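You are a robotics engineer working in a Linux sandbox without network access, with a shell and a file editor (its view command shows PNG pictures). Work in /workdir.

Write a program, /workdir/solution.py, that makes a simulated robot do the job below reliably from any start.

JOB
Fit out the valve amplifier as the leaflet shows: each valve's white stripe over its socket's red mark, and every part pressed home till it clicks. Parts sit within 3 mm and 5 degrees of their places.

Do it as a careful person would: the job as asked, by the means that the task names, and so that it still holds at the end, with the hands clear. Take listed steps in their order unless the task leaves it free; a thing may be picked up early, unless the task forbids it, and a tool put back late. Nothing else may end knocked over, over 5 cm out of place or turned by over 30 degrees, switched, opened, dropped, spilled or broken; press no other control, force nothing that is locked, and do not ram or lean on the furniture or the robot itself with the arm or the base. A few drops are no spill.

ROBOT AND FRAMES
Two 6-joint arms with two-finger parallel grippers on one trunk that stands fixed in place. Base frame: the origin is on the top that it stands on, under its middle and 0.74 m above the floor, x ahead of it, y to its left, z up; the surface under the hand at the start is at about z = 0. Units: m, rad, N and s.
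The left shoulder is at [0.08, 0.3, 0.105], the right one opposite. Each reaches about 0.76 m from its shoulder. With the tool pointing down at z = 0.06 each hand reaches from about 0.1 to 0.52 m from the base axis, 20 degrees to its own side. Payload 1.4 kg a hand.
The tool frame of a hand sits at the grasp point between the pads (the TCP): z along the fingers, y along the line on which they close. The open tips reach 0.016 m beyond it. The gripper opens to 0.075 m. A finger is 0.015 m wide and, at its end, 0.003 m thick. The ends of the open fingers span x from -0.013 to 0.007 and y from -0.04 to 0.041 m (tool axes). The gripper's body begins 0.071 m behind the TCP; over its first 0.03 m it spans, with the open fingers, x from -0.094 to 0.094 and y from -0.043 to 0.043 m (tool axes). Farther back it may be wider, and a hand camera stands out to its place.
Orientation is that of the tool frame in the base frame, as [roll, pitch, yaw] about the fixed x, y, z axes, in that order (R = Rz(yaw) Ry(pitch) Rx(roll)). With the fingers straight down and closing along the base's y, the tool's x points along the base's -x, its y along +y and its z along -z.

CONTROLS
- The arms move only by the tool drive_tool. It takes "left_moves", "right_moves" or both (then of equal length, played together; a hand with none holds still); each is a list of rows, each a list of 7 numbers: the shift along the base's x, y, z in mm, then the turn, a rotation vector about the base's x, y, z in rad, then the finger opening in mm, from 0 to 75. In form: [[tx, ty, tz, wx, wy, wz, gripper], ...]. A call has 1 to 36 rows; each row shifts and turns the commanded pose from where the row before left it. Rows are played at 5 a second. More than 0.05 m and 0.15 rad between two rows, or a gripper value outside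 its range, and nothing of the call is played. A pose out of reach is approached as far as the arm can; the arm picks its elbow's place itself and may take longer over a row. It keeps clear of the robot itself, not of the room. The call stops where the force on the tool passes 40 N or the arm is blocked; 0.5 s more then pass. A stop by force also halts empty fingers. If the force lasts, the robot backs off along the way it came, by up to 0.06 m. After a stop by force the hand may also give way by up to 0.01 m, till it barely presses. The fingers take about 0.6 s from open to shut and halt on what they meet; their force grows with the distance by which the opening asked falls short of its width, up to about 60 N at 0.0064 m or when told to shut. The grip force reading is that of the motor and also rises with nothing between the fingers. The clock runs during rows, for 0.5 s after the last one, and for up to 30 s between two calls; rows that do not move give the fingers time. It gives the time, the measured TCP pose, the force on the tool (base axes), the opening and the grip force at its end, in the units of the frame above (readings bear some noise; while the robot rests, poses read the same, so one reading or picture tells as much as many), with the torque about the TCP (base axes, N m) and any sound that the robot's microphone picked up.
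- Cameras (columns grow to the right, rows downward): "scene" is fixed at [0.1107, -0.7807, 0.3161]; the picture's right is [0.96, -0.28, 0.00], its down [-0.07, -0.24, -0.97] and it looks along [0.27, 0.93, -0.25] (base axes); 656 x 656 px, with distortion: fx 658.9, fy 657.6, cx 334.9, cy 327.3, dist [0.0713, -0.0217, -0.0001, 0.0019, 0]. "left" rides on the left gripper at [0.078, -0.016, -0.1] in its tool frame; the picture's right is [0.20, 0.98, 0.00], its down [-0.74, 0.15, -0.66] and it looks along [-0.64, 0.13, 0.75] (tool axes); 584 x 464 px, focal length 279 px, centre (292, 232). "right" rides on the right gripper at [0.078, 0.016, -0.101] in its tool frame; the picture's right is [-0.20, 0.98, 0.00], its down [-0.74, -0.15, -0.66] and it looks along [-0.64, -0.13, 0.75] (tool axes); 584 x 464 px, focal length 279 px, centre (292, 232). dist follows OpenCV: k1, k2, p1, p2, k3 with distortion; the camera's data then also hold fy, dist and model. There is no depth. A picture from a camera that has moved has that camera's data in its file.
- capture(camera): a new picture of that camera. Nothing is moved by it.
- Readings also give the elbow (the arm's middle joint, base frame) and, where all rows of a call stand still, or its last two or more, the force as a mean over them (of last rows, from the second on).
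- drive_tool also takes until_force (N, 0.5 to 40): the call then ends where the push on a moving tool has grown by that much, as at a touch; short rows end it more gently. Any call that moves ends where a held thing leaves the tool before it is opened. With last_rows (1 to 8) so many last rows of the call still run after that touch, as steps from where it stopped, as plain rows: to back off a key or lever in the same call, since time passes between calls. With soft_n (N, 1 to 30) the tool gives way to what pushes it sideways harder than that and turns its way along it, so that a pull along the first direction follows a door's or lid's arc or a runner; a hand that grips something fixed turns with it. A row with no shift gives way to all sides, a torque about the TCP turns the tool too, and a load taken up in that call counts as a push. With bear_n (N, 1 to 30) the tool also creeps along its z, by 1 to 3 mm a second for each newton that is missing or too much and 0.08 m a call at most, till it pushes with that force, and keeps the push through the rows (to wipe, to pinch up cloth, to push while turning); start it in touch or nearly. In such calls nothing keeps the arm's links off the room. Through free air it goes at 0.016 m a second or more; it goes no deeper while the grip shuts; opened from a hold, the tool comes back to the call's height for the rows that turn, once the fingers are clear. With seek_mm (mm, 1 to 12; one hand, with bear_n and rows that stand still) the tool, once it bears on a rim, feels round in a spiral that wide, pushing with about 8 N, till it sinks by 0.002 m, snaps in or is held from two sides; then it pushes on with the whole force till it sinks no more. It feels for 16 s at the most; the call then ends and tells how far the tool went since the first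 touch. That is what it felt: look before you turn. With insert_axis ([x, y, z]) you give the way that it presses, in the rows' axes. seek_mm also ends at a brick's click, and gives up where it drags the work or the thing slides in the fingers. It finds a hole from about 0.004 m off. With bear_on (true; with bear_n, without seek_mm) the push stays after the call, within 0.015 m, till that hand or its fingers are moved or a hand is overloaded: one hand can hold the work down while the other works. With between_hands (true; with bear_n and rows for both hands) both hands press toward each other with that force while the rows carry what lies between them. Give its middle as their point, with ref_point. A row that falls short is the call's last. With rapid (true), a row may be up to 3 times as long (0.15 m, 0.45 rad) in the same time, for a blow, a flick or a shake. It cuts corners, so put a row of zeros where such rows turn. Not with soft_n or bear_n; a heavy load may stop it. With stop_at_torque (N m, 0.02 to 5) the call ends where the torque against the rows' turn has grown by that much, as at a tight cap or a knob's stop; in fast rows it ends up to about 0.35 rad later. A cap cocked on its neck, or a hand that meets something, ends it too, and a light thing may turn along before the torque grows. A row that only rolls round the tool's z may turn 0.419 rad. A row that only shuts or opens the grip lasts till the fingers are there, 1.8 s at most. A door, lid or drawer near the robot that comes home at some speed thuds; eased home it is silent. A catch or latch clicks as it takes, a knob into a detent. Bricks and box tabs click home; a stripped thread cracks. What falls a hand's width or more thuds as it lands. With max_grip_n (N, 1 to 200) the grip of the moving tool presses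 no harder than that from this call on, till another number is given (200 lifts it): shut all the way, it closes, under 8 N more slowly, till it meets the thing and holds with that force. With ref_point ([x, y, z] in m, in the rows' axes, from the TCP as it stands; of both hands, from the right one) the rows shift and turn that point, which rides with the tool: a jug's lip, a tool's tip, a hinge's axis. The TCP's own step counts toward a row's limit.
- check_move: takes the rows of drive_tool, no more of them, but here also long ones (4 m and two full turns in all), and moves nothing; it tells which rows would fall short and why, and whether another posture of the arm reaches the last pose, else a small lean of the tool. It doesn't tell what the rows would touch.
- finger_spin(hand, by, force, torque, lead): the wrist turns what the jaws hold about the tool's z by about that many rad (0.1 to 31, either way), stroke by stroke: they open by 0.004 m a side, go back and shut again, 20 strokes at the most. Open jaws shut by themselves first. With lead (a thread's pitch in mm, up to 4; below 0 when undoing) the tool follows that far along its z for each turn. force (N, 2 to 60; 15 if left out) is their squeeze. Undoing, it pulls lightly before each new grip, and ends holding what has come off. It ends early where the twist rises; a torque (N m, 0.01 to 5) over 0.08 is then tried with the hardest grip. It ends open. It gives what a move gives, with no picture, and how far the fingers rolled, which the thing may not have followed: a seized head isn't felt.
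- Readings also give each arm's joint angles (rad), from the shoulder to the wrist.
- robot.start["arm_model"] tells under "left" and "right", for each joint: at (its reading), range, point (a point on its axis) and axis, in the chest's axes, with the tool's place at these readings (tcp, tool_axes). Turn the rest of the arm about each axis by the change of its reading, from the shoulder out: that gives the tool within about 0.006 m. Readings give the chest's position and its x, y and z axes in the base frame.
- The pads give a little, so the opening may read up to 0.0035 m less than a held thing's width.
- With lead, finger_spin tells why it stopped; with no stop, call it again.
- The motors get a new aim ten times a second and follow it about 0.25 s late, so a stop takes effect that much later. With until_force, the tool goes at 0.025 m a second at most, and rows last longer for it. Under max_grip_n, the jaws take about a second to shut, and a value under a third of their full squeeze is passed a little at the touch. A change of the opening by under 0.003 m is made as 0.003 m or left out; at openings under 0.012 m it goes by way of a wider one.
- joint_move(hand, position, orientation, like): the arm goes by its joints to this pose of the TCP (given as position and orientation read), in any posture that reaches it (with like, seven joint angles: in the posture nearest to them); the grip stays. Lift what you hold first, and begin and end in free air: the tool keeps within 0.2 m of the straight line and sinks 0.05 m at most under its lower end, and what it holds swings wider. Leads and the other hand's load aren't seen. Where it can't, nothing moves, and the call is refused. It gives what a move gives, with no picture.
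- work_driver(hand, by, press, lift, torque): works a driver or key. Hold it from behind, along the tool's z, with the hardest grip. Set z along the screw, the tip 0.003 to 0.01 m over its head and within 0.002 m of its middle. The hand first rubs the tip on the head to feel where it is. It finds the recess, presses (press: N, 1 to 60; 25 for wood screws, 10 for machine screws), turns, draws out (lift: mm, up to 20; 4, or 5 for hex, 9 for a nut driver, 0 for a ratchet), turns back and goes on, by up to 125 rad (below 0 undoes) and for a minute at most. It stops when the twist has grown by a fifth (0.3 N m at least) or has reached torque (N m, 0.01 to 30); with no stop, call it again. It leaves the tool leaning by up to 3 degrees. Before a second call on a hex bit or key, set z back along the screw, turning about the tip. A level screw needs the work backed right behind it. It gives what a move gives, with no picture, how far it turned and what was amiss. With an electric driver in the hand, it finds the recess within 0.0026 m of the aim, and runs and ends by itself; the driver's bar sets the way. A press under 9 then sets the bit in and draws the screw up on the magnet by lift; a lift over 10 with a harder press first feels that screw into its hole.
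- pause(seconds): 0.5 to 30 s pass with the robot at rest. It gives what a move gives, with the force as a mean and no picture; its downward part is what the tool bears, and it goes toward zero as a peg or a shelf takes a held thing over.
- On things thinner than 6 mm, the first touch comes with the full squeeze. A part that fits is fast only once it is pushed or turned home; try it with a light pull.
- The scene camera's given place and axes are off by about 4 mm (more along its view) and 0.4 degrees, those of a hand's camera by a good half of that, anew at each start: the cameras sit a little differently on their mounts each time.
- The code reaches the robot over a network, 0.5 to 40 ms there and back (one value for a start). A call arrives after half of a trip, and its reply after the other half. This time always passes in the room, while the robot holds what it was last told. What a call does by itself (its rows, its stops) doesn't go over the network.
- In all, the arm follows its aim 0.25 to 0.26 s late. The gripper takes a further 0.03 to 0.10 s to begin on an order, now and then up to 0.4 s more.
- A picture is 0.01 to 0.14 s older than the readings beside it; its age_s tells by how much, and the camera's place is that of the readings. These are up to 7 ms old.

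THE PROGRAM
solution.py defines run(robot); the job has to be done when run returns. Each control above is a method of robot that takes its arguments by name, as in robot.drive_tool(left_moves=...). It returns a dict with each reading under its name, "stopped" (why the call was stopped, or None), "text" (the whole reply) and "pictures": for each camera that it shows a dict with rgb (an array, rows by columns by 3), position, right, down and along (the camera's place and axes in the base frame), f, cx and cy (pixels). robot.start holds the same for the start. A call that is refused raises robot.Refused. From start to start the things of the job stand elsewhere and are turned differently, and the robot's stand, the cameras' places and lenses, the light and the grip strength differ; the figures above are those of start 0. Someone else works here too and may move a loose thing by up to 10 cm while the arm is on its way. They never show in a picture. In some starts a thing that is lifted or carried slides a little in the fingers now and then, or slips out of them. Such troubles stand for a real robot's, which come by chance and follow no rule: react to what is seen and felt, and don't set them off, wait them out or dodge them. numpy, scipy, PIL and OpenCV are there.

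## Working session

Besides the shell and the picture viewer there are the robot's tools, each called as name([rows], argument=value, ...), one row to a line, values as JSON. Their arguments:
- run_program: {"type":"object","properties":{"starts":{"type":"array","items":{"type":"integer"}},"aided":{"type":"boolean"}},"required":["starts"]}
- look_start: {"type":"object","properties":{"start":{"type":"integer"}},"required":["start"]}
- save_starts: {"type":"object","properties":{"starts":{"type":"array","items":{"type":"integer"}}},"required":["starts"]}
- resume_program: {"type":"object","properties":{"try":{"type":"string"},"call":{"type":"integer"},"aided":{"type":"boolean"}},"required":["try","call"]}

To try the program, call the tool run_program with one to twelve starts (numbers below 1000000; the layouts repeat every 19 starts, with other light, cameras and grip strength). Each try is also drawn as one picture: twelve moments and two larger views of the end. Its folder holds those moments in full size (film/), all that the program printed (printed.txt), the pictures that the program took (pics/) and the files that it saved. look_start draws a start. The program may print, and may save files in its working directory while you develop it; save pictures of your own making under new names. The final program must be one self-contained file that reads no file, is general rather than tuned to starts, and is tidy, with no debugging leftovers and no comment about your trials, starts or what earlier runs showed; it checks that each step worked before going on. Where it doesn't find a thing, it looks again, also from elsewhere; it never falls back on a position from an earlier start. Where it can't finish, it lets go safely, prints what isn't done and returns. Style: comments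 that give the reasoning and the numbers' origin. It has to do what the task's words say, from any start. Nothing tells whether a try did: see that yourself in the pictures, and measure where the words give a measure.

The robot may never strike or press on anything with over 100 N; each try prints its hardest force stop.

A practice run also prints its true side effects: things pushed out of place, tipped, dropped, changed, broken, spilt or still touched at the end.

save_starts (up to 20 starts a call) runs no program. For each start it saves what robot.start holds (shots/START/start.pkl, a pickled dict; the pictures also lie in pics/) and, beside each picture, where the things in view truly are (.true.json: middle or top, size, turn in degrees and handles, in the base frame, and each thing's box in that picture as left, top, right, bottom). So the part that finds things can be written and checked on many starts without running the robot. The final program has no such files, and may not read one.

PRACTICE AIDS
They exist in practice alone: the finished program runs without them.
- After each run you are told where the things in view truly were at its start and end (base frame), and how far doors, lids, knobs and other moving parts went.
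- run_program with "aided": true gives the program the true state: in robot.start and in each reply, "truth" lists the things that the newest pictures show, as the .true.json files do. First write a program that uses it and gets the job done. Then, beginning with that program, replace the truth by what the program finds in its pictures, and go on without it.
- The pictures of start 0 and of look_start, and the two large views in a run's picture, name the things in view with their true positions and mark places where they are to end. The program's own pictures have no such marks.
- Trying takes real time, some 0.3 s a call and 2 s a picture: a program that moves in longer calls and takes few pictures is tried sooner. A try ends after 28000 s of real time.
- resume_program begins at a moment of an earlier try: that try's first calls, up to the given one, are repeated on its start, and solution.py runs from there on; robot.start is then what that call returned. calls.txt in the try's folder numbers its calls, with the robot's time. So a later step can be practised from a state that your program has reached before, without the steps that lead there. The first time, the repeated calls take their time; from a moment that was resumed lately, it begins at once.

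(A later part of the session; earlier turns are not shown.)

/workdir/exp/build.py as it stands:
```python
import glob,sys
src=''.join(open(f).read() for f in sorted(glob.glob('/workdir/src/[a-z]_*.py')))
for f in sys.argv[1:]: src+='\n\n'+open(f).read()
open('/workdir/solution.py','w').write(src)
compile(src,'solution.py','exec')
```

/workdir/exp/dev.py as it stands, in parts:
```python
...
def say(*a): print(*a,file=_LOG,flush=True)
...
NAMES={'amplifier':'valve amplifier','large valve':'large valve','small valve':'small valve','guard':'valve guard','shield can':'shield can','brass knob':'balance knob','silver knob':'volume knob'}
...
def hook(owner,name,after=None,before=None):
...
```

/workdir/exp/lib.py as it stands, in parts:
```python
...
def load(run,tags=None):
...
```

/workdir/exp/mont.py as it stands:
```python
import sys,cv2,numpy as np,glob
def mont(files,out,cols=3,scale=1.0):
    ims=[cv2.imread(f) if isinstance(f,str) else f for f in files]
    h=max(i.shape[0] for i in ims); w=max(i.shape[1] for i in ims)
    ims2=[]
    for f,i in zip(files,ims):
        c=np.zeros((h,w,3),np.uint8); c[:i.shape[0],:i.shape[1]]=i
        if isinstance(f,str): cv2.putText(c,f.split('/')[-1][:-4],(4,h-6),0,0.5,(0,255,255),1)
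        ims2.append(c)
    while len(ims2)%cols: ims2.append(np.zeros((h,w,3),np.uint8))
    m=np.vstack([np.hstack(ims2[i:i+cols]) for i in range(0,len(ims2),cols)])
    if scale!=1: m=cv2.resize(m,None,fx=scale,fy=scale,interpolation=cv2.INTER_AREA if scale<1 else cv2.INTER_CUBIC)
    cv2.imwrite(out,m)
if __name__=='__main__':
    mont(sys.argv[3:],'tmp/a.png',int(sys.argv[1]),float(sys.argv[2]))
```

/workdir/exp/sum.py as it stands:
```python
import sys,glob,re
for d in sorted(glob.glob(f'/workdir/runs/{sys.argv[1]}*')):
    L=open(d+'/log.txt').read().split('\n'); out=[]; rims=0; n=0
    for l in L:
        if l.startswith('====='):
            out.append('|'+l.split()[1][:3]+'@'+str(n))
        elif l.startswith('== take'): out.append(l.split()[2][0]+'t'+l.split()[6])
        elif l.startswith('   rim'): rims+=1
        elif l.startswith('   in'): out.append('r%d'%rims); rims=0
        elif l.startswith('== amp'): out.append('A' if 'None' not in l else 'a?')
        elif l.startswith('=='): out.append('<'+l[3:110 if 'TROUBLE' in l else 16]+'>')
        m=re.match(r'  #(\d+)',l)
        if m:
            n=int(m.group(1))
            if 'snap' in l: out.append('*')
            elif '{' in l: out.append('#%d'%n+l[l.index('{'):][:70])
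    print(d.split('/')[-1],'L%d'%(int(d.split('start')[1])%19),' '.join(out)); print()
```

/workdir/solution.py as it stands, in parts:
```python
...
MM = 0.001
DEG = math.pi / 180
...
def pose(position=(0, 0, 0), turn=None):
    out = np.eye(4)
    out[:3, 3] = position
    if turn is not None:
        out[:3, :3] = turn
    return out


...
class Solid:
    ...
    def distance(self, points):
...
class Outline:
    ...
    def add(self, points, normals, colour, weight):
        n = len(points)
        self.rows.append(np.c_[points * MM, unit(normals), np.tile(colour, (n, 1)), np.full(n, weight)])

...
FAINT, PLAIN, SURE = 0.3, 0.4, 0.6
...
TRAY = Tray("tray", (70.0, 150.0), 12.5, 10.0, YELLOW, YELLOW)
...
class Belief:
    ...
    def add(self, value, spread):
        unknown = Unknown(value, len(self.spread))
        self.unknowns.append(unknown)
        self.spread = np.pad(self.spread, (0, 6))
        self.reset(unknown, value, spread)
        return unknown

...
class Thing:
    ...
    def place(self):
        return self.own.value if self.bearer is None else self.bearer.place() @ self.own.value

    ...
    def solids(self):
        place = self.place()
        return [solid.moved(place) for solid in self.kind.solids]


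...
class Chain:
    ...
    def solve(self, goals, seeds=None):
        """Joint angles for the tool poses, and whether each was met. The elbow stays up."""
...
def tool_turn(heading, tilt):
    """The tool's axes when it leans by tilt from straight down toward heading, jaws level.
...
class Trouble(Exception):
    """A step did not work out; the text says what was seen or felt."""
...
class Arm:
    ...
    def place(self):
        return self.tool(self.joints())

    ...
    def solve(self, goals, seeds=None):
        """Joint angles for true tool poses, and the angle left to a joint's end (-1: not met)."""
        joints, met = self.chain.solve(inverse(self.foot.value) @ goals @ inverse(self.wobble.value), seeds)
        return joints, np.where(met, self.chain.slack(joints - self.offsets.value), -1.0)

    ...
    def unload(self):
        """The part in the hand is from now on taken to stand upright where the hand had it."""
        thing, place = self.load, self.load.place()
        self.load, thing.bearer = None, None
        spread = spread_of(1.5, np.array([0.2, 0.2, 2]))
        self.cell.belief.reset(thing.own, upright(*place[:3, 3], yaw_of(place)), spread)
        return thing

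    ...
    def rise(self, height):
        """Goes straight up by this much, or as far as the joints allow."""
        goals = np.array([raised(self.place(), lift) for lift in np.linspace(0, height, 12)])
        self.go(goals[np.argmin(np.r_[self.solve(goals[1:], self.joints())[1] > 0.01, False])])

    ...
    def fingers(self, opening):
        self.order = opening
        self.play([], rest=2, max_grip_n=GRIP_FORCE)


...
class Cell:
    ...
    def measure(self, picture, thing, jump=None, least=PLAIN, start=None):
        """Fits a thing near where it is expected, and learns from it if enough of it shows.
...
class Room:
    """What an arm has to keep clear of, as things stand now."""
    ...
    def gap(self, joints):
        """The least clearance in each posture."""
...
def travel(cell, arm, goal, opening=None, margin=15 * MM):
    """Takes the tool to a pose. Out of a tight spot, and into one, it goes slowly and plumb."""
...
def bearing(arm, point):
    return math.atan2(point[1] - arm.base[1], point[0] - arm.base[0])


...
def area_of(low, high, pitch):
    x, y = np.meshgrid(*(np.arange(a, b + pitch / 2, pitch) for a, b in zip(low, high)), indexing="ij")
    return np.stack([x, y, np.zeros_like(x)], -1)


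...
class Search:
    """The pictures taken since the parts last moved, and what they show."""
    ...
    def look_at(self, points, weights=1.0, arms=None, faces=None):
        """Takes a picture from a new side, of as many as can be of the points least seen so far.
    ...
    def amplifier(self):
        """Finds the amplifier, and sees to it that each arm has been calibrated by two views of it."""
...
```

```bash
cd /workdir && python3 exp/sum.py 043 | cut -c1-900; awk '/===== volume/{p=1} p' runs/043_start226/log.txt | grep -v "see .*\(amplifier\|guard\|val \|shield\|brass\|tray\|washing\)" | cut -c1-230 | head -150
```

```text
043_start1008 L1 A <trays tray ['> <trays washing> |fir@43 lt30 r0 * |sec@77 lt30 r0 * |sma@110 lt20 r0 * |shi@141 rt35 r1 * |fir@180 rt55 r0 #210{'stopped': 'stopped in row 5 (right hand): the arm was blocked; the c * |sec@215 rt45 r0 * |bal@252 lt-10 r0 * |vol@288 rt0 r1 * <cpu 171 385>

043_start212 L3 A <trays tray ['> <trays washing> |fir@39 lt50 r0 * |sec@73 <twist -110.0> lt30 lt30 r0 * |sma@141 lt25 r0 * |shi@179 lt45 r0 * |fir@212 lt50 r0 * |sec@247 lt60 r1 * |bal@286 lt5 r0 * |vol@319 <relay spots 1> rt10 lt5 r1 * <cpu 178 366>

043_start224 L15 A <trays tray ['> <trays washing> |fir@35 lt35 r1 * |sec@71 lt30 r0 * |sma@111 lt25 r0 * |shi@144 rt40 r0 * |fir@172 rt45 <TROUBLE ('the first guard has slid in the fingers',) ['run', 'fit_part', 'take', 'check_hold']> <trays tray ['> <trays washing> |fir@225 lt55 r0 * |sec@258 rt50 r0 * |bal@292 lt0 r0 * |vol@321 lt-5 <TROUBLE ('the silver knob is not where it was',) ['run', 'fit_part', 'take', 'check']> <trays tray ['> <trays washing> |vol@337 lt5 r0 * <cpu 203 367>

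043_start225 L16 A <trays tray ['> <trays washing> |fir@32 lt40 r0 * |sec@65 lt40 r1 * |sma@100 lt25 r0 * |shi@134 rt40 r0 * |fir@167 rt40 r0 * |sec@202 rt45 r3 * |bal@248 lt0 r1 * |vol@284 <relay spots 1> rt20 lt-10 r0 * <cpu 165 336>

043_start226 L17 A <trays tray ['> <trays washing> |fir@32 lt50 r1 * |sec@69 lt55 r1 * |sma@103 lt25 r0 * |shi@136 rt40 <TROUBLE ('the shield can has slid in the fingers',) ['run', 'fit_part', 'take', 'check_hold']> <trays tray ['> <trays washing> |shi@190 rt55 r0 * |fir@220 rt45 r0 * |sec@253 rt45 r1 * |bal@289 rt45 r0 * |vol@321 rt-10 #334{'stopped': 'stopped in row 14 (right hand): the held thing left the t <TROUBLE ('the silver knob has left the hand',) ['run', 'fit_part', 'run', 'travel', 'follow', 'move', 'play> <trays tray ['> <trays washing> |vol@350 rt0 #362{'stopped': 'stopped in row 7 (right hand): the held thing left the to <TROUBLE ('the silver knob has left the hand',) ['run', 'fit_part', 'run', 'travel', 'follow', 'move', 'play> <trays tray ['> <trays washing> |vol@378 <relay spots 1> rt20 <TROUBLE ('the silver knob is not where it was',) ['run', 'fit_part', 'choose', 'rel

043_start227 L18 A <trays tray ['> <trays washing> |fir@33 lt30 r0 * |sec@67 lt30 r0 * |sma@102 lt45 r0 * |shi@137 rt35 r0 * |fir@168 rt50 r0 * |sec@206 rt40 r0 * |bal@242 lt-15 r2 * |vol@284 <relay spots 1> rt35 rt0 r0 * <cpu 163 350>

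===== volume knob t=694
== take right cost 1.5 tilt -10 heading 60 put 290
  #322 l 20 [255.  392.6 264.4] F [ 0.7 -1.   0.2] w0.0 
  #323 r 8 [308.9 -66.5 172.4] F [ 0.1  0.1 -1.4] w32.8 
  #324 r 16 [ 215.5 -358.4   70.3] F [1.8 0.1 1. ] w44.7 
  #325 r 3 [ 216.1 -359.3   50.4] F [-0.6 -0.7 -0.2] w44.7 
  see #326 r silver kn 0.78 60  sur [-1.3 -3.2  0.   0.  -0.  -0.1] [ 214.3 -364.5    0.8] y0.0 l0.1 | T [ 217. -364.    0.] -126.0 0
  #327 r 2 [ 214.6 -361.7   39.5] F [-0.2  0.7 -0.8] w44.7 
  #328 r 3 [ 215.7 -361.8   26.9] F [0.3 0.2 1. ] w44.7 
  see #329 r silver kn 0.70 53  sur [-0.8 -0.5  1.1  0.3  0.1 -0. ] [ 214.2 -364.5    1.1] y-0.0 l0.1 | T [ 217. -364.    0.] -126.0 0
  #330 r 2 [ 214.5 -362.5   17.8] F [ 0.4 -0.3  0.5] w44.7 
  #331 r 2 [ 214.1 -363.1   17.5] F [ 0.7 -0.1  0.3] w30.8 
  #332 r 4 [ 214.1 -363.6   45.2] F [ 0.8 -0.2 -0.6] w30.8 
  see #333 r silver kn 0.70 53  sur [ 0.3  0.2  0.2 -0.3  0.3 -0. ] rel [-156.8 -299.5  -20.8] y2.9 l0.6 T [-157.7 -297.5  -21. ] y-124 l0
  #334 r 25 [ 308.9 -215.5  107.1] F [1.1 0.  0. ] w7.7 {'stopped': 'stopped in row 14 (right hand): the held thing left the tool; the commanded pose is now the measured one', 'stopped in row 14 (right hand)': 'the held thing left
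  #335 r 2 [ 309.1 -215.7  107. ] F [0.6 0.2 0.3] w42.9 
== TROUBLE ('the silver knob has left the hand',) ['run', 'fit_part', 'run', 'travel', 'follow', 'move', 'play']
  #336 r 5 [ 310.6 -215.8  147.3] F [-1.3 -0.2 -1.5] w42.9 
  #337 r 11 [ 266.6 -399.3  270.6] F [0.6 0.  1.3] w42.9 
  #338 r 19 [303.9 -92.7 197.6] F [-0.8  0.   0.2] w0.0 
  evid silver 1 0.06 [253.  88.] rival 0.03
  #340 r 19 [ 268.7 -401.8  274.5] F [0.9 0.1 1.1] w0.0 
  #341 l 22 [ 87.3 -12.8 192.8] F [-0.6  1.1 -0.8] w0.0 
  evid silver 2 0.07 [ 304. -263.] rival 0.06
  #343 l 22 [256.3 391.4 263.1] F [ 0.6 -0.7 -0.3] w0.0 
  #344 r 22 [ 64.6  20.7 201.2] F [ 0.4 -0.7 -0.5] w0.0 
  evid silver 3 0.07 [ 304. -263.] rival 0.03
  #346 r 17 [ 262.7 -325.   195.7] F [0.8 0.1 0.7] w0.0 
  evid silver 4 0.25 [ 304. -263.] rival 0.03
  #348 r 9 [ 243.6 -215.4  195.2] F [-1.  -0.8 -1.9] w0.0 
  evid silver 5 0.47 [ 304. -263.] rival 0.03
  see #349 r silver kn 0.72 56  sur [ 3.2 -3.6  1.6 -0.2 -0.   0. ] [ 307.2 -266.5    2.9] y0.0 l0.0 | T [ 309. -266.    4.] 161.0 0
  see #347 r silver kn 0.73 56  sur [ 2.   0.9 -2.8 -0.1 -0.1  0. ] [ 307.8 -266.6    2.2] y-0.0 l0.0 | T [ 309. -266.    4.] 161.0 0
  see #342 l silver kn 0.73 57  sur [-0.5 -2.4 -0.6 -0.3  0.  -0.1] [ 307.8 -266.7    2.1] y0.0 l0.1 | T [ 309. -266.    4.] 161.0 0
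  #350 r 9 [ 168.1 -130.2  195.9] F [ 0.6 -1.3 -0.3] w0.0 
== trays tray ['[ 365.7 -239.5   -0.3] y100.0 l0.2']
== trays washing basket ['[ 370.3 -531.4   -0.3] y-0.7 l0.2']
===== volume knob t=765
== take right cost 2.1 tilt 0 heading 310 put 280
  #352 r 16 [ 310.4 -263.8   76. ] F [-1.1  0.8 -0.7] w44.9 
  #353 r 3 [ 311.4 -263.5   55.7] F [ 0.6 -0.9  1.4] w44.9 
  see #354 r silver kn 0.70 54  sur [-2.3  2.3  3.5  0.2  0.3  0. ] [ 306.6 -266.     3.9] y-0.0 l0.1 | T [ 309. -266.    4.] 161.0 0
  #355 r 2 [ 309.9 -263.4   47.2] F [-1.1 -0.1  0.3] w44.9 
  #356 r 3 [ 308.9 -263.4   34.6] F [-1.6 -0.1  0.6] w44.9 
  see #357 r silver kn 0.69 53  sur [-0.4  0.7  1.2  0.4 -0.   0. ] [ 306.4 -265.9    4.3] y-0.0 l0.0 | T [ 309. -266.    4.] 161.0 0
  #358 r 2 [ 309.  -262.8   26.2] F [ 0.8 -0.7  0.6] w44.9 
  #359 r 2 [ 308.7 -262.8   25.9] F [ 0.5 -0.   1. ] w30.8 
  #360 r 4 [ 306.9 -262.5   52.9] F [ 0.9 -0.4 -0.1] w30.8 
  see #361 r silver kn 0.66 50  sur [ 0.1 -0.6 -0.2 -0.3  0.7  0. ] rel [ -71.6 -195.9  -18.5] y2.9 l1.0 T [ -71.2 -196.4  -18. ] y163 l0
  #362 r 11 [ 378.2 -140.8  121.2] F [-0.7 -0.1 -1.3] w0.0 {'stopped': 'stopped in row 7 (right hand): the held thing left the tool; the commanded pose is now the measured one', 'stopped in row 7 (right hand)': 'the held thing lef
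  #363 r 2 [ 378.4 -141.   121.2] F [1.2 0.5 0.6] w42.9 
== TROUBLE ('the silver knob has left the hand',) ['run', 'fit_part', 'run', 'travel', 'follow', 'move', 'play']
  #364 r 5 [ 379.2 -141.7  162.7] F [-1.3 -0.5 -0.4] w42.9 
  #365 r 14 [ 266.9 -400.5  271. ] F [ 0.2  0.8 -1. ] w42.9 
  #366 r 19 [304.4 -92.9 196.5] F [-3.5 -2.2 -3.8] w0.0 
  evid silver 1 0.06 [253.  88.] rival 0.03
  #368 r 19 [ 268.8 -400.9  270.7] F [ 1.4  0.2 -0.8] w0.0 
  #369 l 22 [ 84.4 -12.4 193.2] F [-0.2  0.7 -0.9] w0.0 
  evid silver 2 0.06 [253.  88.] rival 0.03
  #371 l 22 [257.1 390.9 264.3] F [-0.8  1.  -1.9] w0.0 
  #372 r 22 [ 65.5  20.3 197.7] F [ 0.3 -0.7 -1.1] w0.0 
  evid silver 3 0.03 [535. 130.] rival 0.02
  #374 r 17 [ 261.8 -327.9  197.4] F [-0.5 -0.5 -0.9] w0.0 
  evid silver 4 0.19 [ 370. -191.] rival 0.03
  #376 r 9 [ 379.2 -253.5  196.6] F [-1.9  0.  -0.5] w0.0 
  evid silver 5 0.35 [ 370. -191.] rival 0.03
  see #375 r silver kn 0.40 31  sur [ 3.8  4.  -3.9  0.5  0.   0. ] [ 371.9 -189.1    0.8] y0.0 l0.0 | T [ 367. -188.    2.] 147.0 17
  see #377 r silver kn 0.52 40  sur [-4.5 -1.2  2.6  0.5 -0.1 -0. ] [ 368.1 -189.8    2.1] y0.0 l0.1 | T [ 367. -188.    2.] 147.0 17
  see #370 l silver kn 0.38 30 BAD sur [-0.1 -1.2  0.9  0.2 -0.2 -0.1] [ 368.1 -189.8    2.1] y0.0 l0.1 | T [ 367. -188.    2.] 147.0 17
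  #378 r 11 [ 243.6 -213.4  196.5] F [ 0.4 -0.1  1.2] w0.0 
== trays tray ['[ 366.1 -239.3   -0. ] y100.0 l0.2', '[361.  257.4  -0.1] y89.3 l0.1']
== trays washing basket ['[ 371.3 -531.1   -0.2] y-0.6 l0.1']
===== volume knob t=836
  #380 r 10 [ 266.9 -400.5  271. ] F [-1.3  2.2 -3.1] w0.0 
  #381 l 15 [129.6 118.  195. ] F [ 1.1  2.8 -2.3] w0.0 
  #383 l 15 [253.8 392.9 262.4] F [-0.1 -1.5 -2. ] w0.0 
  #384 r 15 [ 114.9 -105.7  199.3] F [ 0.7 -0.8  1.7] w0.0 
== relay spots 16 [140.  40. 140.  10. 110. 160. 140. -20.]
== take right cost 2.9 tilt 20 heading 280 put 10
  #386 r 23 [ 366.7 -184.3   94.7] F [-1.   0.4  0. ] w44.7 
  #387 r 5 [ 368.8 -184.4   55.3] F [0.2 0.4 0.7] w44.7 
  see #388 r silver kn 0.28 22 BAD sur [-1.9 -3.9  1.5  0.   0.2 -0.1] [ 368.1 -189.7    2.1] y0.0 l0.1 | T [ 367. -188.    2.] 147.0 17
== TROUBLE ('the silver knob is not where it was',) ['run', 'fit_part', 'choose', 'relay', 'take', 'check']
== cpu 250 368
```

```bash
cd /workdir && ls -d runs/*_start* | wc -l; grep -H "Looking again\|QUIT" runs/0[2-4]*/printed.txt | sed 's/runs\///; s/\/printed.txt//' | grep -i "slid\|left the hand\|does not show where" | cut -c1-120; for r in $(ls runs | cut -c1-3 | sort -u | tail -24); do echo -n "$r:$(ls -d runs/${r}_* | wc -l) "; done
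```

```text
129
035_start141:Looking again, since the volume knob has slid in the fingers.
035_start141:Looking again, since the volume knob has slid in the fingers.
037_start150:Looking again, since the shield can has slid in the fingers.
038_start198:Looking again, since the silver knob has left the hand.
039_start1004:Looking again, since the second guard has slid in the fingers.
040_start1008:Looking again, since the shield can has slid in the fingers.
041_start2002:Looking again, since the first guard has slid in the fingers.
042_start212:Looking again, since the shield can has slid in the fingers.
043_start224:Looking again, since the first guard has slid in the fingers.
043_start226:Looking again, since the shield can has slid in the fingers.
043_start226:Looking again, since the silver knob has left the hand.
043_start226:Looking again, since the silver knob has left the hand.
020:1 021:1 022:1 023:1 024:1 025:4 026:6 027:1 028:1 029:8 030:6 031:1 032:1 033:6 034:6 035:6 036:6 037:6 038:6 039:6 040:6 041:6 042:6 043:6 
```

```bash
cd /workdir && f=$(ls runs/043_start226/pics/*.png | tail -1); g=$(ls runs/043_start226/pics/*.png | tail -5 | head -1); python3 exp/mont.py 2 1.2 $f $g; grep "#334\|#362" runs/043_start226/log.txt | cut -c150-500
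```

```text
 is now the measured one', 'stopped in row 14 (right hand)': 'the held thing left the tool; the commanded pose is now the measured one'}
se is now the measured one', 'stopped in row 7 (right hand)': 'the held thing left the tool; the commanded pose is now the measured one'}
```

View /workdir/tmp/a.png

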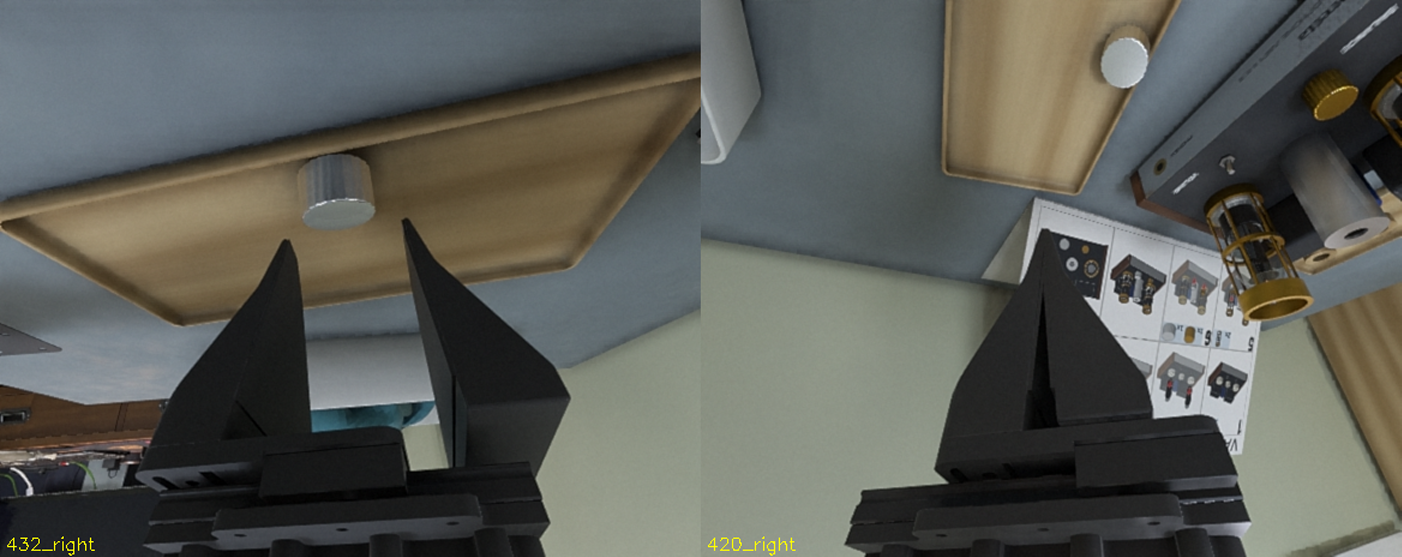

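```bash
cd /workdir && python3 exp/build.py && cp solution.py exp/final_v3.py && cp -r src src_v3 && cat > exp/drop.py <<'EOF'
# development only: knobs first, and each is dropped on purpose
_leaflet=leaflet
def leaflet():
    s=_leaflet(); return s[:5:-1]+s[:6] if KNOBS_FIRST else s
KNOBS_FIRST=True; LOOK_ONLY=True
def drop(cell,arm,step,grasp):
    rng=DEV.setdefault('rng',np.random.default_rng(int(abs(cell.amplifier.place()[0,3])*1e6)))
    thing=arm.load
    for _ in range(300):
        lean=rng.choice(LEANS)*DEG
        xy=rng.uniform([0.15,-0.3],[0.42,0.35]) if rng.random()<0.6 else thing.home[:2,3]+rng.normal(size=2)*0.05
        under=min(s.distance(np.array([[*xy,0.06]]))[0] for t in cell.things if t is not thing and t.kind is not TRAY and (t is not cell.amplifier or not DECK) for s in t.solids())
        if under<0.05 or xy[0]>0.45 or xy[0]<0.1: continue
        tool=pose([*xy,rng.uniform(0.10,0.15)],tool_turn(bearing(arm,xy)+rng.uniform(-1.5,1.5),grasp.tilt+lean))
        j,s=arm.solve(tool[None])
        if s[0]>0.15 and Room(cell,arm,work=[tool[:3,3]]).gap(j)[0]>12*MM:
            try: travel(cell,arm,tool)
            except NoWay: continue
            say('== DROP',thing.kind.name,'%.0f'%(lean/DEG),xy*1e3)
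            arm.unload(); arm.fingers(0.06); arm.rise(0.03)
            if hasattr(cell,'fallen'): cell.fallen.add(thing.kind)
            return xy
LEANS=[60,90,110,130,145]; DECK=False
def _took(r,cell,thing,step,grasp,**k):
    if 'knob' not in step.name:
        raise KeyError('knobs are over')
    if DEV.get(step.name,0)>=1: return
    DEV[step.name]=DEV.get(step.name,0)+1
    xy=drop(cell,grasp.arm,step,grasp)
    if xy is None: return
    if LOOK_ONLY:
        cell.things.remove(thing); s=Search(cell)
        for _ in range(5):
            p=s.look_at(np.array([*xy,0.01])+area_of((-.04,-.04),(.04,.04),.04)); cell.measure(p,cell.amplifier,least=SURE)
            say('  fallen #%d'%p.n,[t for t in cell.robot.truth if t['name']==NAMES[thing.kind.name]])
        raise Skip()
    DEV['troubles']=DEV.get('troubles',0)-4
    raise Trouble('it was dropped on purpose')
class Skip(Exception): pass
hook(G,'take',_took)
_fit=fit_part
def fit_part(cell,step):
    if KNOBS_FIRST and 'knob' not in step.name: raise KeyError('knobs are over')
    try: _fit(cell,step)
    except Skip: pass
if not KNOBS_FIRST:
    pass
EOF
python3 exp/build.py exp/dev.py exp/drop.py
```

```text
(no output)
```

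run_program(starts=[228,230,233,236], aided=true)

```text
start 228: the simulator could not run this start; take another

start 230: the program ran to its end; ended at 274 s after 88 calls; force stops 0; side effects: none; picture: runs/044_start230/film.png
truly, at the start (base frame, m): valve amplifier middle [0.286, -0.014, 0.048], turned 10.0 degrees; large valve middle [0.448, 0.306, 0.059], turned -86.0 degrees; large valve middle [0.378, 0.302, 0.059], turned -86.0 degrees; small valve middle [0.308, 0.297, 0.044], turned -86.0 degrees; shield can middle [0.316, -0.236, 0.047], turned -87.0 degrees; valve guard middle [0.471, -0.227, 0.062], turned -87.0 degrees; valve guard middle [0.391, -0.231, 0.062], turned -87.0 degrees; volume knob middle [0.268, -0.369, 0.01], turned -55.0 degrees; balance knob middle [0.233, 0.292, 0.014], turned -86.0 degrees; valve tray middle [0.343, 0.299, 0.01], turned -86.0 degrees; guard tray middle [0.361, -0.233, 0.007], turned -87.0 degrees; teal t-shirt middle [0.369, -0.532, 0.05], its own corners (two of the hem, then the upper outer ends) [[0.326, -0.63, 0.006], [0.345, -0.598, 0.005], [0.409, -0.628, 0.035], [0.394, -0.628, 0.008]], the middle of its top edge [0.391, -0.473, 0.083], 12% lying open; washing basket middle [0.375, -0.528, 0.035], turned 180.0 degrees; amplifier leaflet middle [0.625, 0.03, 0.133], turned -90.0 degrees
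truly, at the end (base frame, m): valve amplifier middle [0.286, -0.014, 0.048], turned 10.0 degrees; large valve middle [0.448, 0.306, 0.059], turned -86.0 degrees; large valve middle [0.378, 0.302, 0.059], turned -86.0 degrees; small valve middle [0.308, 0.297, 0.044], turned -86.0 degrees; shield can middle [0.316, -0.236, 0.047], turned -87.0 degrees; valve guard middle [0.471, -0.227, 0.062], turned -87.0 degrees; valve guard middle [0.391, -0.231, 0.062], turned -87.0 degrees; volume knob middle [0.166, 0.216, 0.016], turned -16.0 degrees; balance knob middle [0.261, -0.075, 0.059], turned -166.0 degrees; guard tray middle [0.361, -0.233, 0.007], turned -87.0 degrees; teal t-shirt middle [0.369, -0.532, 0.05], its own corners (two of the hem, then the upper outer ends) [[0.326, -0.63, 0.006], [0.345, -0.598, 0.005], [0.409, -0.628, 0.035], [0.394, -0.628, 0.008]], the middle of its top edge [0.391, -0.473, 0.083], 12% lying open; washing basket middle [0.375, -0.528, 0.035], turned 180.0 degrees; amplifier leaflet middle [0.625, 0.03, 0.133], turned -90.0 degrees; valve tray middle [0.343, 0.299, 0.01], turned -86.0 degrees
QUIT 'knobs are over'

start 233: the program ran to its end; ended at 1125 s after 273 calls; force stops 0; side effects: none; picture: runs/044_start233/film.png
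truly, at the start (base frame, m): valve amplifier middle [0.328, 0.073, 0.048], turned -179.0 degrees; large valve middle [0.463, 0.275, 0.059], turned -84.0 degrees; large valve middle [0.393, 0.268, 0.059], turned -84.0 degrees; small valve middle [0.324, 0.26, 0.044], turned -84.0 degrees; shield can middle [0.329, -0.287, 0.047], turned -90.0 degrees; valve guard middle [0.484, -0.287, 0.062], turned -90.0 degrees; valve guard middle [0.404, -0.287, 0.062], turned -90.0 degrees; volume knob middle [0.161, -0.301, 0.01], turned 9.0 degrees; balance knob middle [0.249, 0.252, 0.014], turned -84.0 degrees; valve tray middle [0.358, 0.264, 0.01], turned -84.0 degrees; guard tray middle [0.374, -0.287, 0.007], turned -90.0 degrees; teal t-shirt middle [0.369, -0.532, 0.05], its own corners (two of the hem, then the upper outer ends) [[0.326, -0.63, 0.006], [0.345, -0.598, 0.005], [0.409, -0.628, 0.035], [0.394, -0.628, 0.008]], the middle of its top edge [0.391, -0.473, 0.083], 12% lying open; washing basket middle [0.375, -0.528, 0.035], turned 180.0 degrees; amplifier leaflet middle [0.631, 0.014, 0.133], turned -90.0 degrees
truly, at the end (base frame, m): valve amplifier middle [0.328, 0.073, 0.048], turned -179.0 degrees; small valve middle [0.324, 0.26, 0.044], turned -84.0 degrees; shield can middle [0.329, -0.287, 0.047], turned -90.0 degrees; valve guard middle [0.484, -0.287, 0.062], turned -90.0 degrees; valve guard middle [0.404, -0.287, 0.062], turned -90.0 degrees; volume knob middle [0.161, -0.301, 0.01], turned 9.0 degrees; balance knob middle [0.249, 0.252, 0.014], turned -84.0 degrees; valve tray middle [0.358, 0.264, 0.01], turned -84.0 degrees; guard tray middle [0.374, -0.287, 0.007], turned -90.0 degrees
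Looking again, since no hand can bring the volume knob to its place.
Looking again, since no hand can bring the volume knob to its place.
Looking again, since no hand can bring the volume knob to its place.
QUIT 'no hand can bring the volume knob to its place'

start 236: the program ran to its end; ended at 246 s after 92 calls; force stops 0; side effects: none; picture: runs/044_start236/film.png
truly, at the start (base frame, m): valve amplifier middle [0.317, 0.012, 0.048], turned -164.0 degrees; large valve middle [0.461, 0.268, 0.059], turned -83.0 degrees; large valve middle [0.391, 0.259, 0.059], turned -83.0 degrees; small valve middle [0.322, 0.251, 0.044], turned -83.0 degrees; shield can middle [0.31, -0.261, 0.047], turned -83.0 degrees; valve guard middle [0.464, -0.243, 0.062], turned -83.0 degrees; valve guard middle [0.384, -0.249, 0.062], turned -85.0 degrees; volume knob middle [0.226, -0.357, 0.01], turned 5.0 degrees; balance knob middle [0.247, 0.242, 0.014], turned -83.0 degrees; guard tray middle [0.355, -0.256, 0.007], turned -83.0 degrees; valve tray middle [0.356, 0.255, 0.01], turned -83.0 degrees; teal t-shirt middle [0.369, -0.532, 0.05], its own corners (two of the hem, then the upper outer ends) [[0.326, -0.63, 0.006], [0.345, -0.598, 0.005], [0.409, -0.628, 0.035], [0.394, -0.628, 0.008]], the middle of its top edge [0.391, -0.473, 0.083], 12% lying open; washing basket middle [0.375, -0.528, 0.035], turned 180.0 degrees; amplifier leaflet middle [0.629, 0.035, 0.133], turned -90.0 degrees
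truly, at the end (base frame, m): valve amplifier middle [0.316, 0.012, 0.048], turned -164.0 degrees; large valve middle [0.461, 0.268, 0.059], turned -83.0 degrees; large valve middle [0.391, 0.259, 0.059], turned -83.0 degrees; small valve middle [0.322, 0.251, 0.044], turned -83.0 degrees; shield can middle [0.31, -0.261, 0.047], turned -83.0 degrees; valve guard middle [0.464, -0.243, 0.062], turned -83.0 degrees; valve guard middle [0.384, -0.25, 0.062], turned -85.0 degrees; volume knob middle [0.111, 0.277, 0.016], turned 2.0 degrees; balance knob middle [0.336, 0.076, 0.059], turned -87.0 degrees; valve tray middle [0.356, 0.255, 0.01], turned -83.0 degrees; guard tray middle [0.355, -0.256, 0.007], turned -83.0 degrees; amplifier leaflet middle [0.629, 0.035, 0.133], turned -90.0 degrees; teal t-shirt middle [0.369, -0.532, 0.05], its own corners (two of the hem, then the upper outer ends) [[0.326, -0.63, 0.006], [0.345, -0.598, 0.005], [0.409, -0.628, 0.035], [0.394, -0.628, 0.008]], the middle of its top edge [0.391, -0.473, 0.083], 12% lying open; washing basket middle [0.375, -0.528, 0.035], turned 180.0 degrees
QUIT 'knobs are over'
```

```bash
cd /workdir && grep -h "DROP\|fallen" runs/044_start23[06]/log.txt | cut -c1-260 | awk 'NR%6==1||NR%6==2'; grep "^==" runs/044_start233/log.txt | head -20 | cut -c1-200; python3 exp/sum.py 044 | cut -c1-300
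```

```text
== DROP silver knob 90 [153.  207.2]
  fallen #51 [{'name': 'volume knob', 'centre': [0.166, 0.216, 0.016], 'size': [0.032, 0.032, 0.02], 'yaw': -16.0, 'tilt': 90, 'foot_top_z': [-0.006, 0.037]}]
== DROP silver knob 60 [151.2 280.1]
  fallen #58 [{'name': 'volume knob', 'centre': [0.111, 0.277, 0.016], 'size': [0.032, 0.032, 0.02], 'yaw': 2.0, 'tilt': 90, 'foot_top_z': [-0.006, 0.038]}]
== amp [340.  44.   0.] y180.0 l0.0
== trays tray ['[ 368.5 -290.1   -0.4] y90.2 l0.2', '[349.3 263.7   0.5] y96.7 l0.1']
== trays washing basket ['[ 371.5 -531.9   -0.8] y0.4 l0.2']
===== volume knob t=195
== relay spots 16 [140. -80. 110.  70. 170. -80. 110. -80.]
== relay spots 16 [140. -80. 110. -80. 170. -80. 110.  70.]
== TROUBLE ('no hand can bring the volume knob to its place',) ['run', 'fit_part', 'fit_part', 'choose']
== trays tray ['[ 368.7 -289.6   -0.2] y90.3 l0.1', '[348.1 263.4   0.4] y96.7 l0.3']
== trays washing basket ['[ 370.5 -531.2    0.3] y0.5 l0.5']
===== volume knob t=429
== relay spots 16 [140. -80. 110.  70. 110. -80. 110. 100.]
== relay spots 16 [140. -80. 110.  70. 110. -80. 170. -80.]
== TROUBLE ('no hand can bring the volume knob to its place',) ['run', 'fit_part', 'fit_part', 'choose']
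== trays tray ['[ 368.2 -290.    -0.4] y90.2 l0.1', '[348.2 263.1   0.3] y96.7 l0.1']
== trays washing basket ['[ 370.6 -532.3   -0. ] y0.5 l0.3']
===== volume knob t=712
== relay spots 16 [140. -80. 110.  70. 110. -80. 110. 100.]
== relay spots 16 [140. -80. 110.  70. 110. -80. 170. -80.]
== TROUBLE ('no hand can bring the volume knob to its place',) ['run', 'fit_part', 'fit_part', 'choose']
== trays tray ['[ 368.3 -289.9   -0.2] y90.3 l0.2', '[348.2 263.1   0.5] y96.7 l0.1']
044_start230 L2 A A <trays tray ['> <trays washing> |vol@34 rt0 <DROP silver k> #47{'heard': 'thud'} |bal@63 lt35 * r0 <cpu 104 356>

044_start233 L5 A <trays tray ['> <trays washing> |vol@53 <relay spots 1> <relay spots 1> <TROUBLE ('no hand can bring the volume knob to its place',) ['run', 'fit_part', 'fit_part', 'choose']> <trays tray ['> <trays washing> |vol@111 <relay spots 1> <relay spots 1> <TROUBLE ('no hand can bring the 

044_start236 L8 A <trays tray ['> <trays washing> |vol@40 rt25 <DROP silver k> #54{'heard': 'thud'} |bal@65 lt35 r0 * <cpu 95 381>
```

```bash
cd /workdir && cat > exp/crop.py <<'EOF'
import sys,pickle,numpy as np,cv2,glob
sys.path.insert(0,'exp')
from mont import mont
def crops(run,name,first=0,last=999,R=45):
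    out=[]
    for n,cam,r,_ in pickle.load(open(f'runs/{run}/log.pkl','rb')):
        t=[t for t in r['truth'] if t['name']==name]
        if not t or not first<=n<=last: continue
        p=r['pictures'][cam]; d=np.array(t[0]['centre'])-p['position']; z=d@p['along']
        if z<0.03: continue
        x,y=int(p['cx']+p['f']*(d@p['right'])/z),int(p['cy']+p['f']*(d@p['down'])/z)
        if not(0<x<584 and 0<y<464): continue
        im=np.pad(p['rgb'][...,::-1],((R,R),(R,R),(0,0)))[y:y+2*R,x:x+2*R][::-1,::-1]
        im=cv2.resize(im,None,fx=3,fy=3,interpolation=cv2.INTER_CUBIC); cv2.putText(im,'%d %s'%(n,t[0]['tilt']),(4,14),0,0.5,(0,255,255),1); out.append(im)
    return out
if __name__=='__main__':
    ims=[]
    for a in sys.argv[1:]:
        run,name,f,l=a.split(','); ims+=crops(run,name+' knob',int(f),int(l))
    mont(ims,'tmp/a.png',5)
EOF
python3 exp/crop.py 044_start230,volume,48,62 044_start236,volume,55,64
```

```text
(no output)
```

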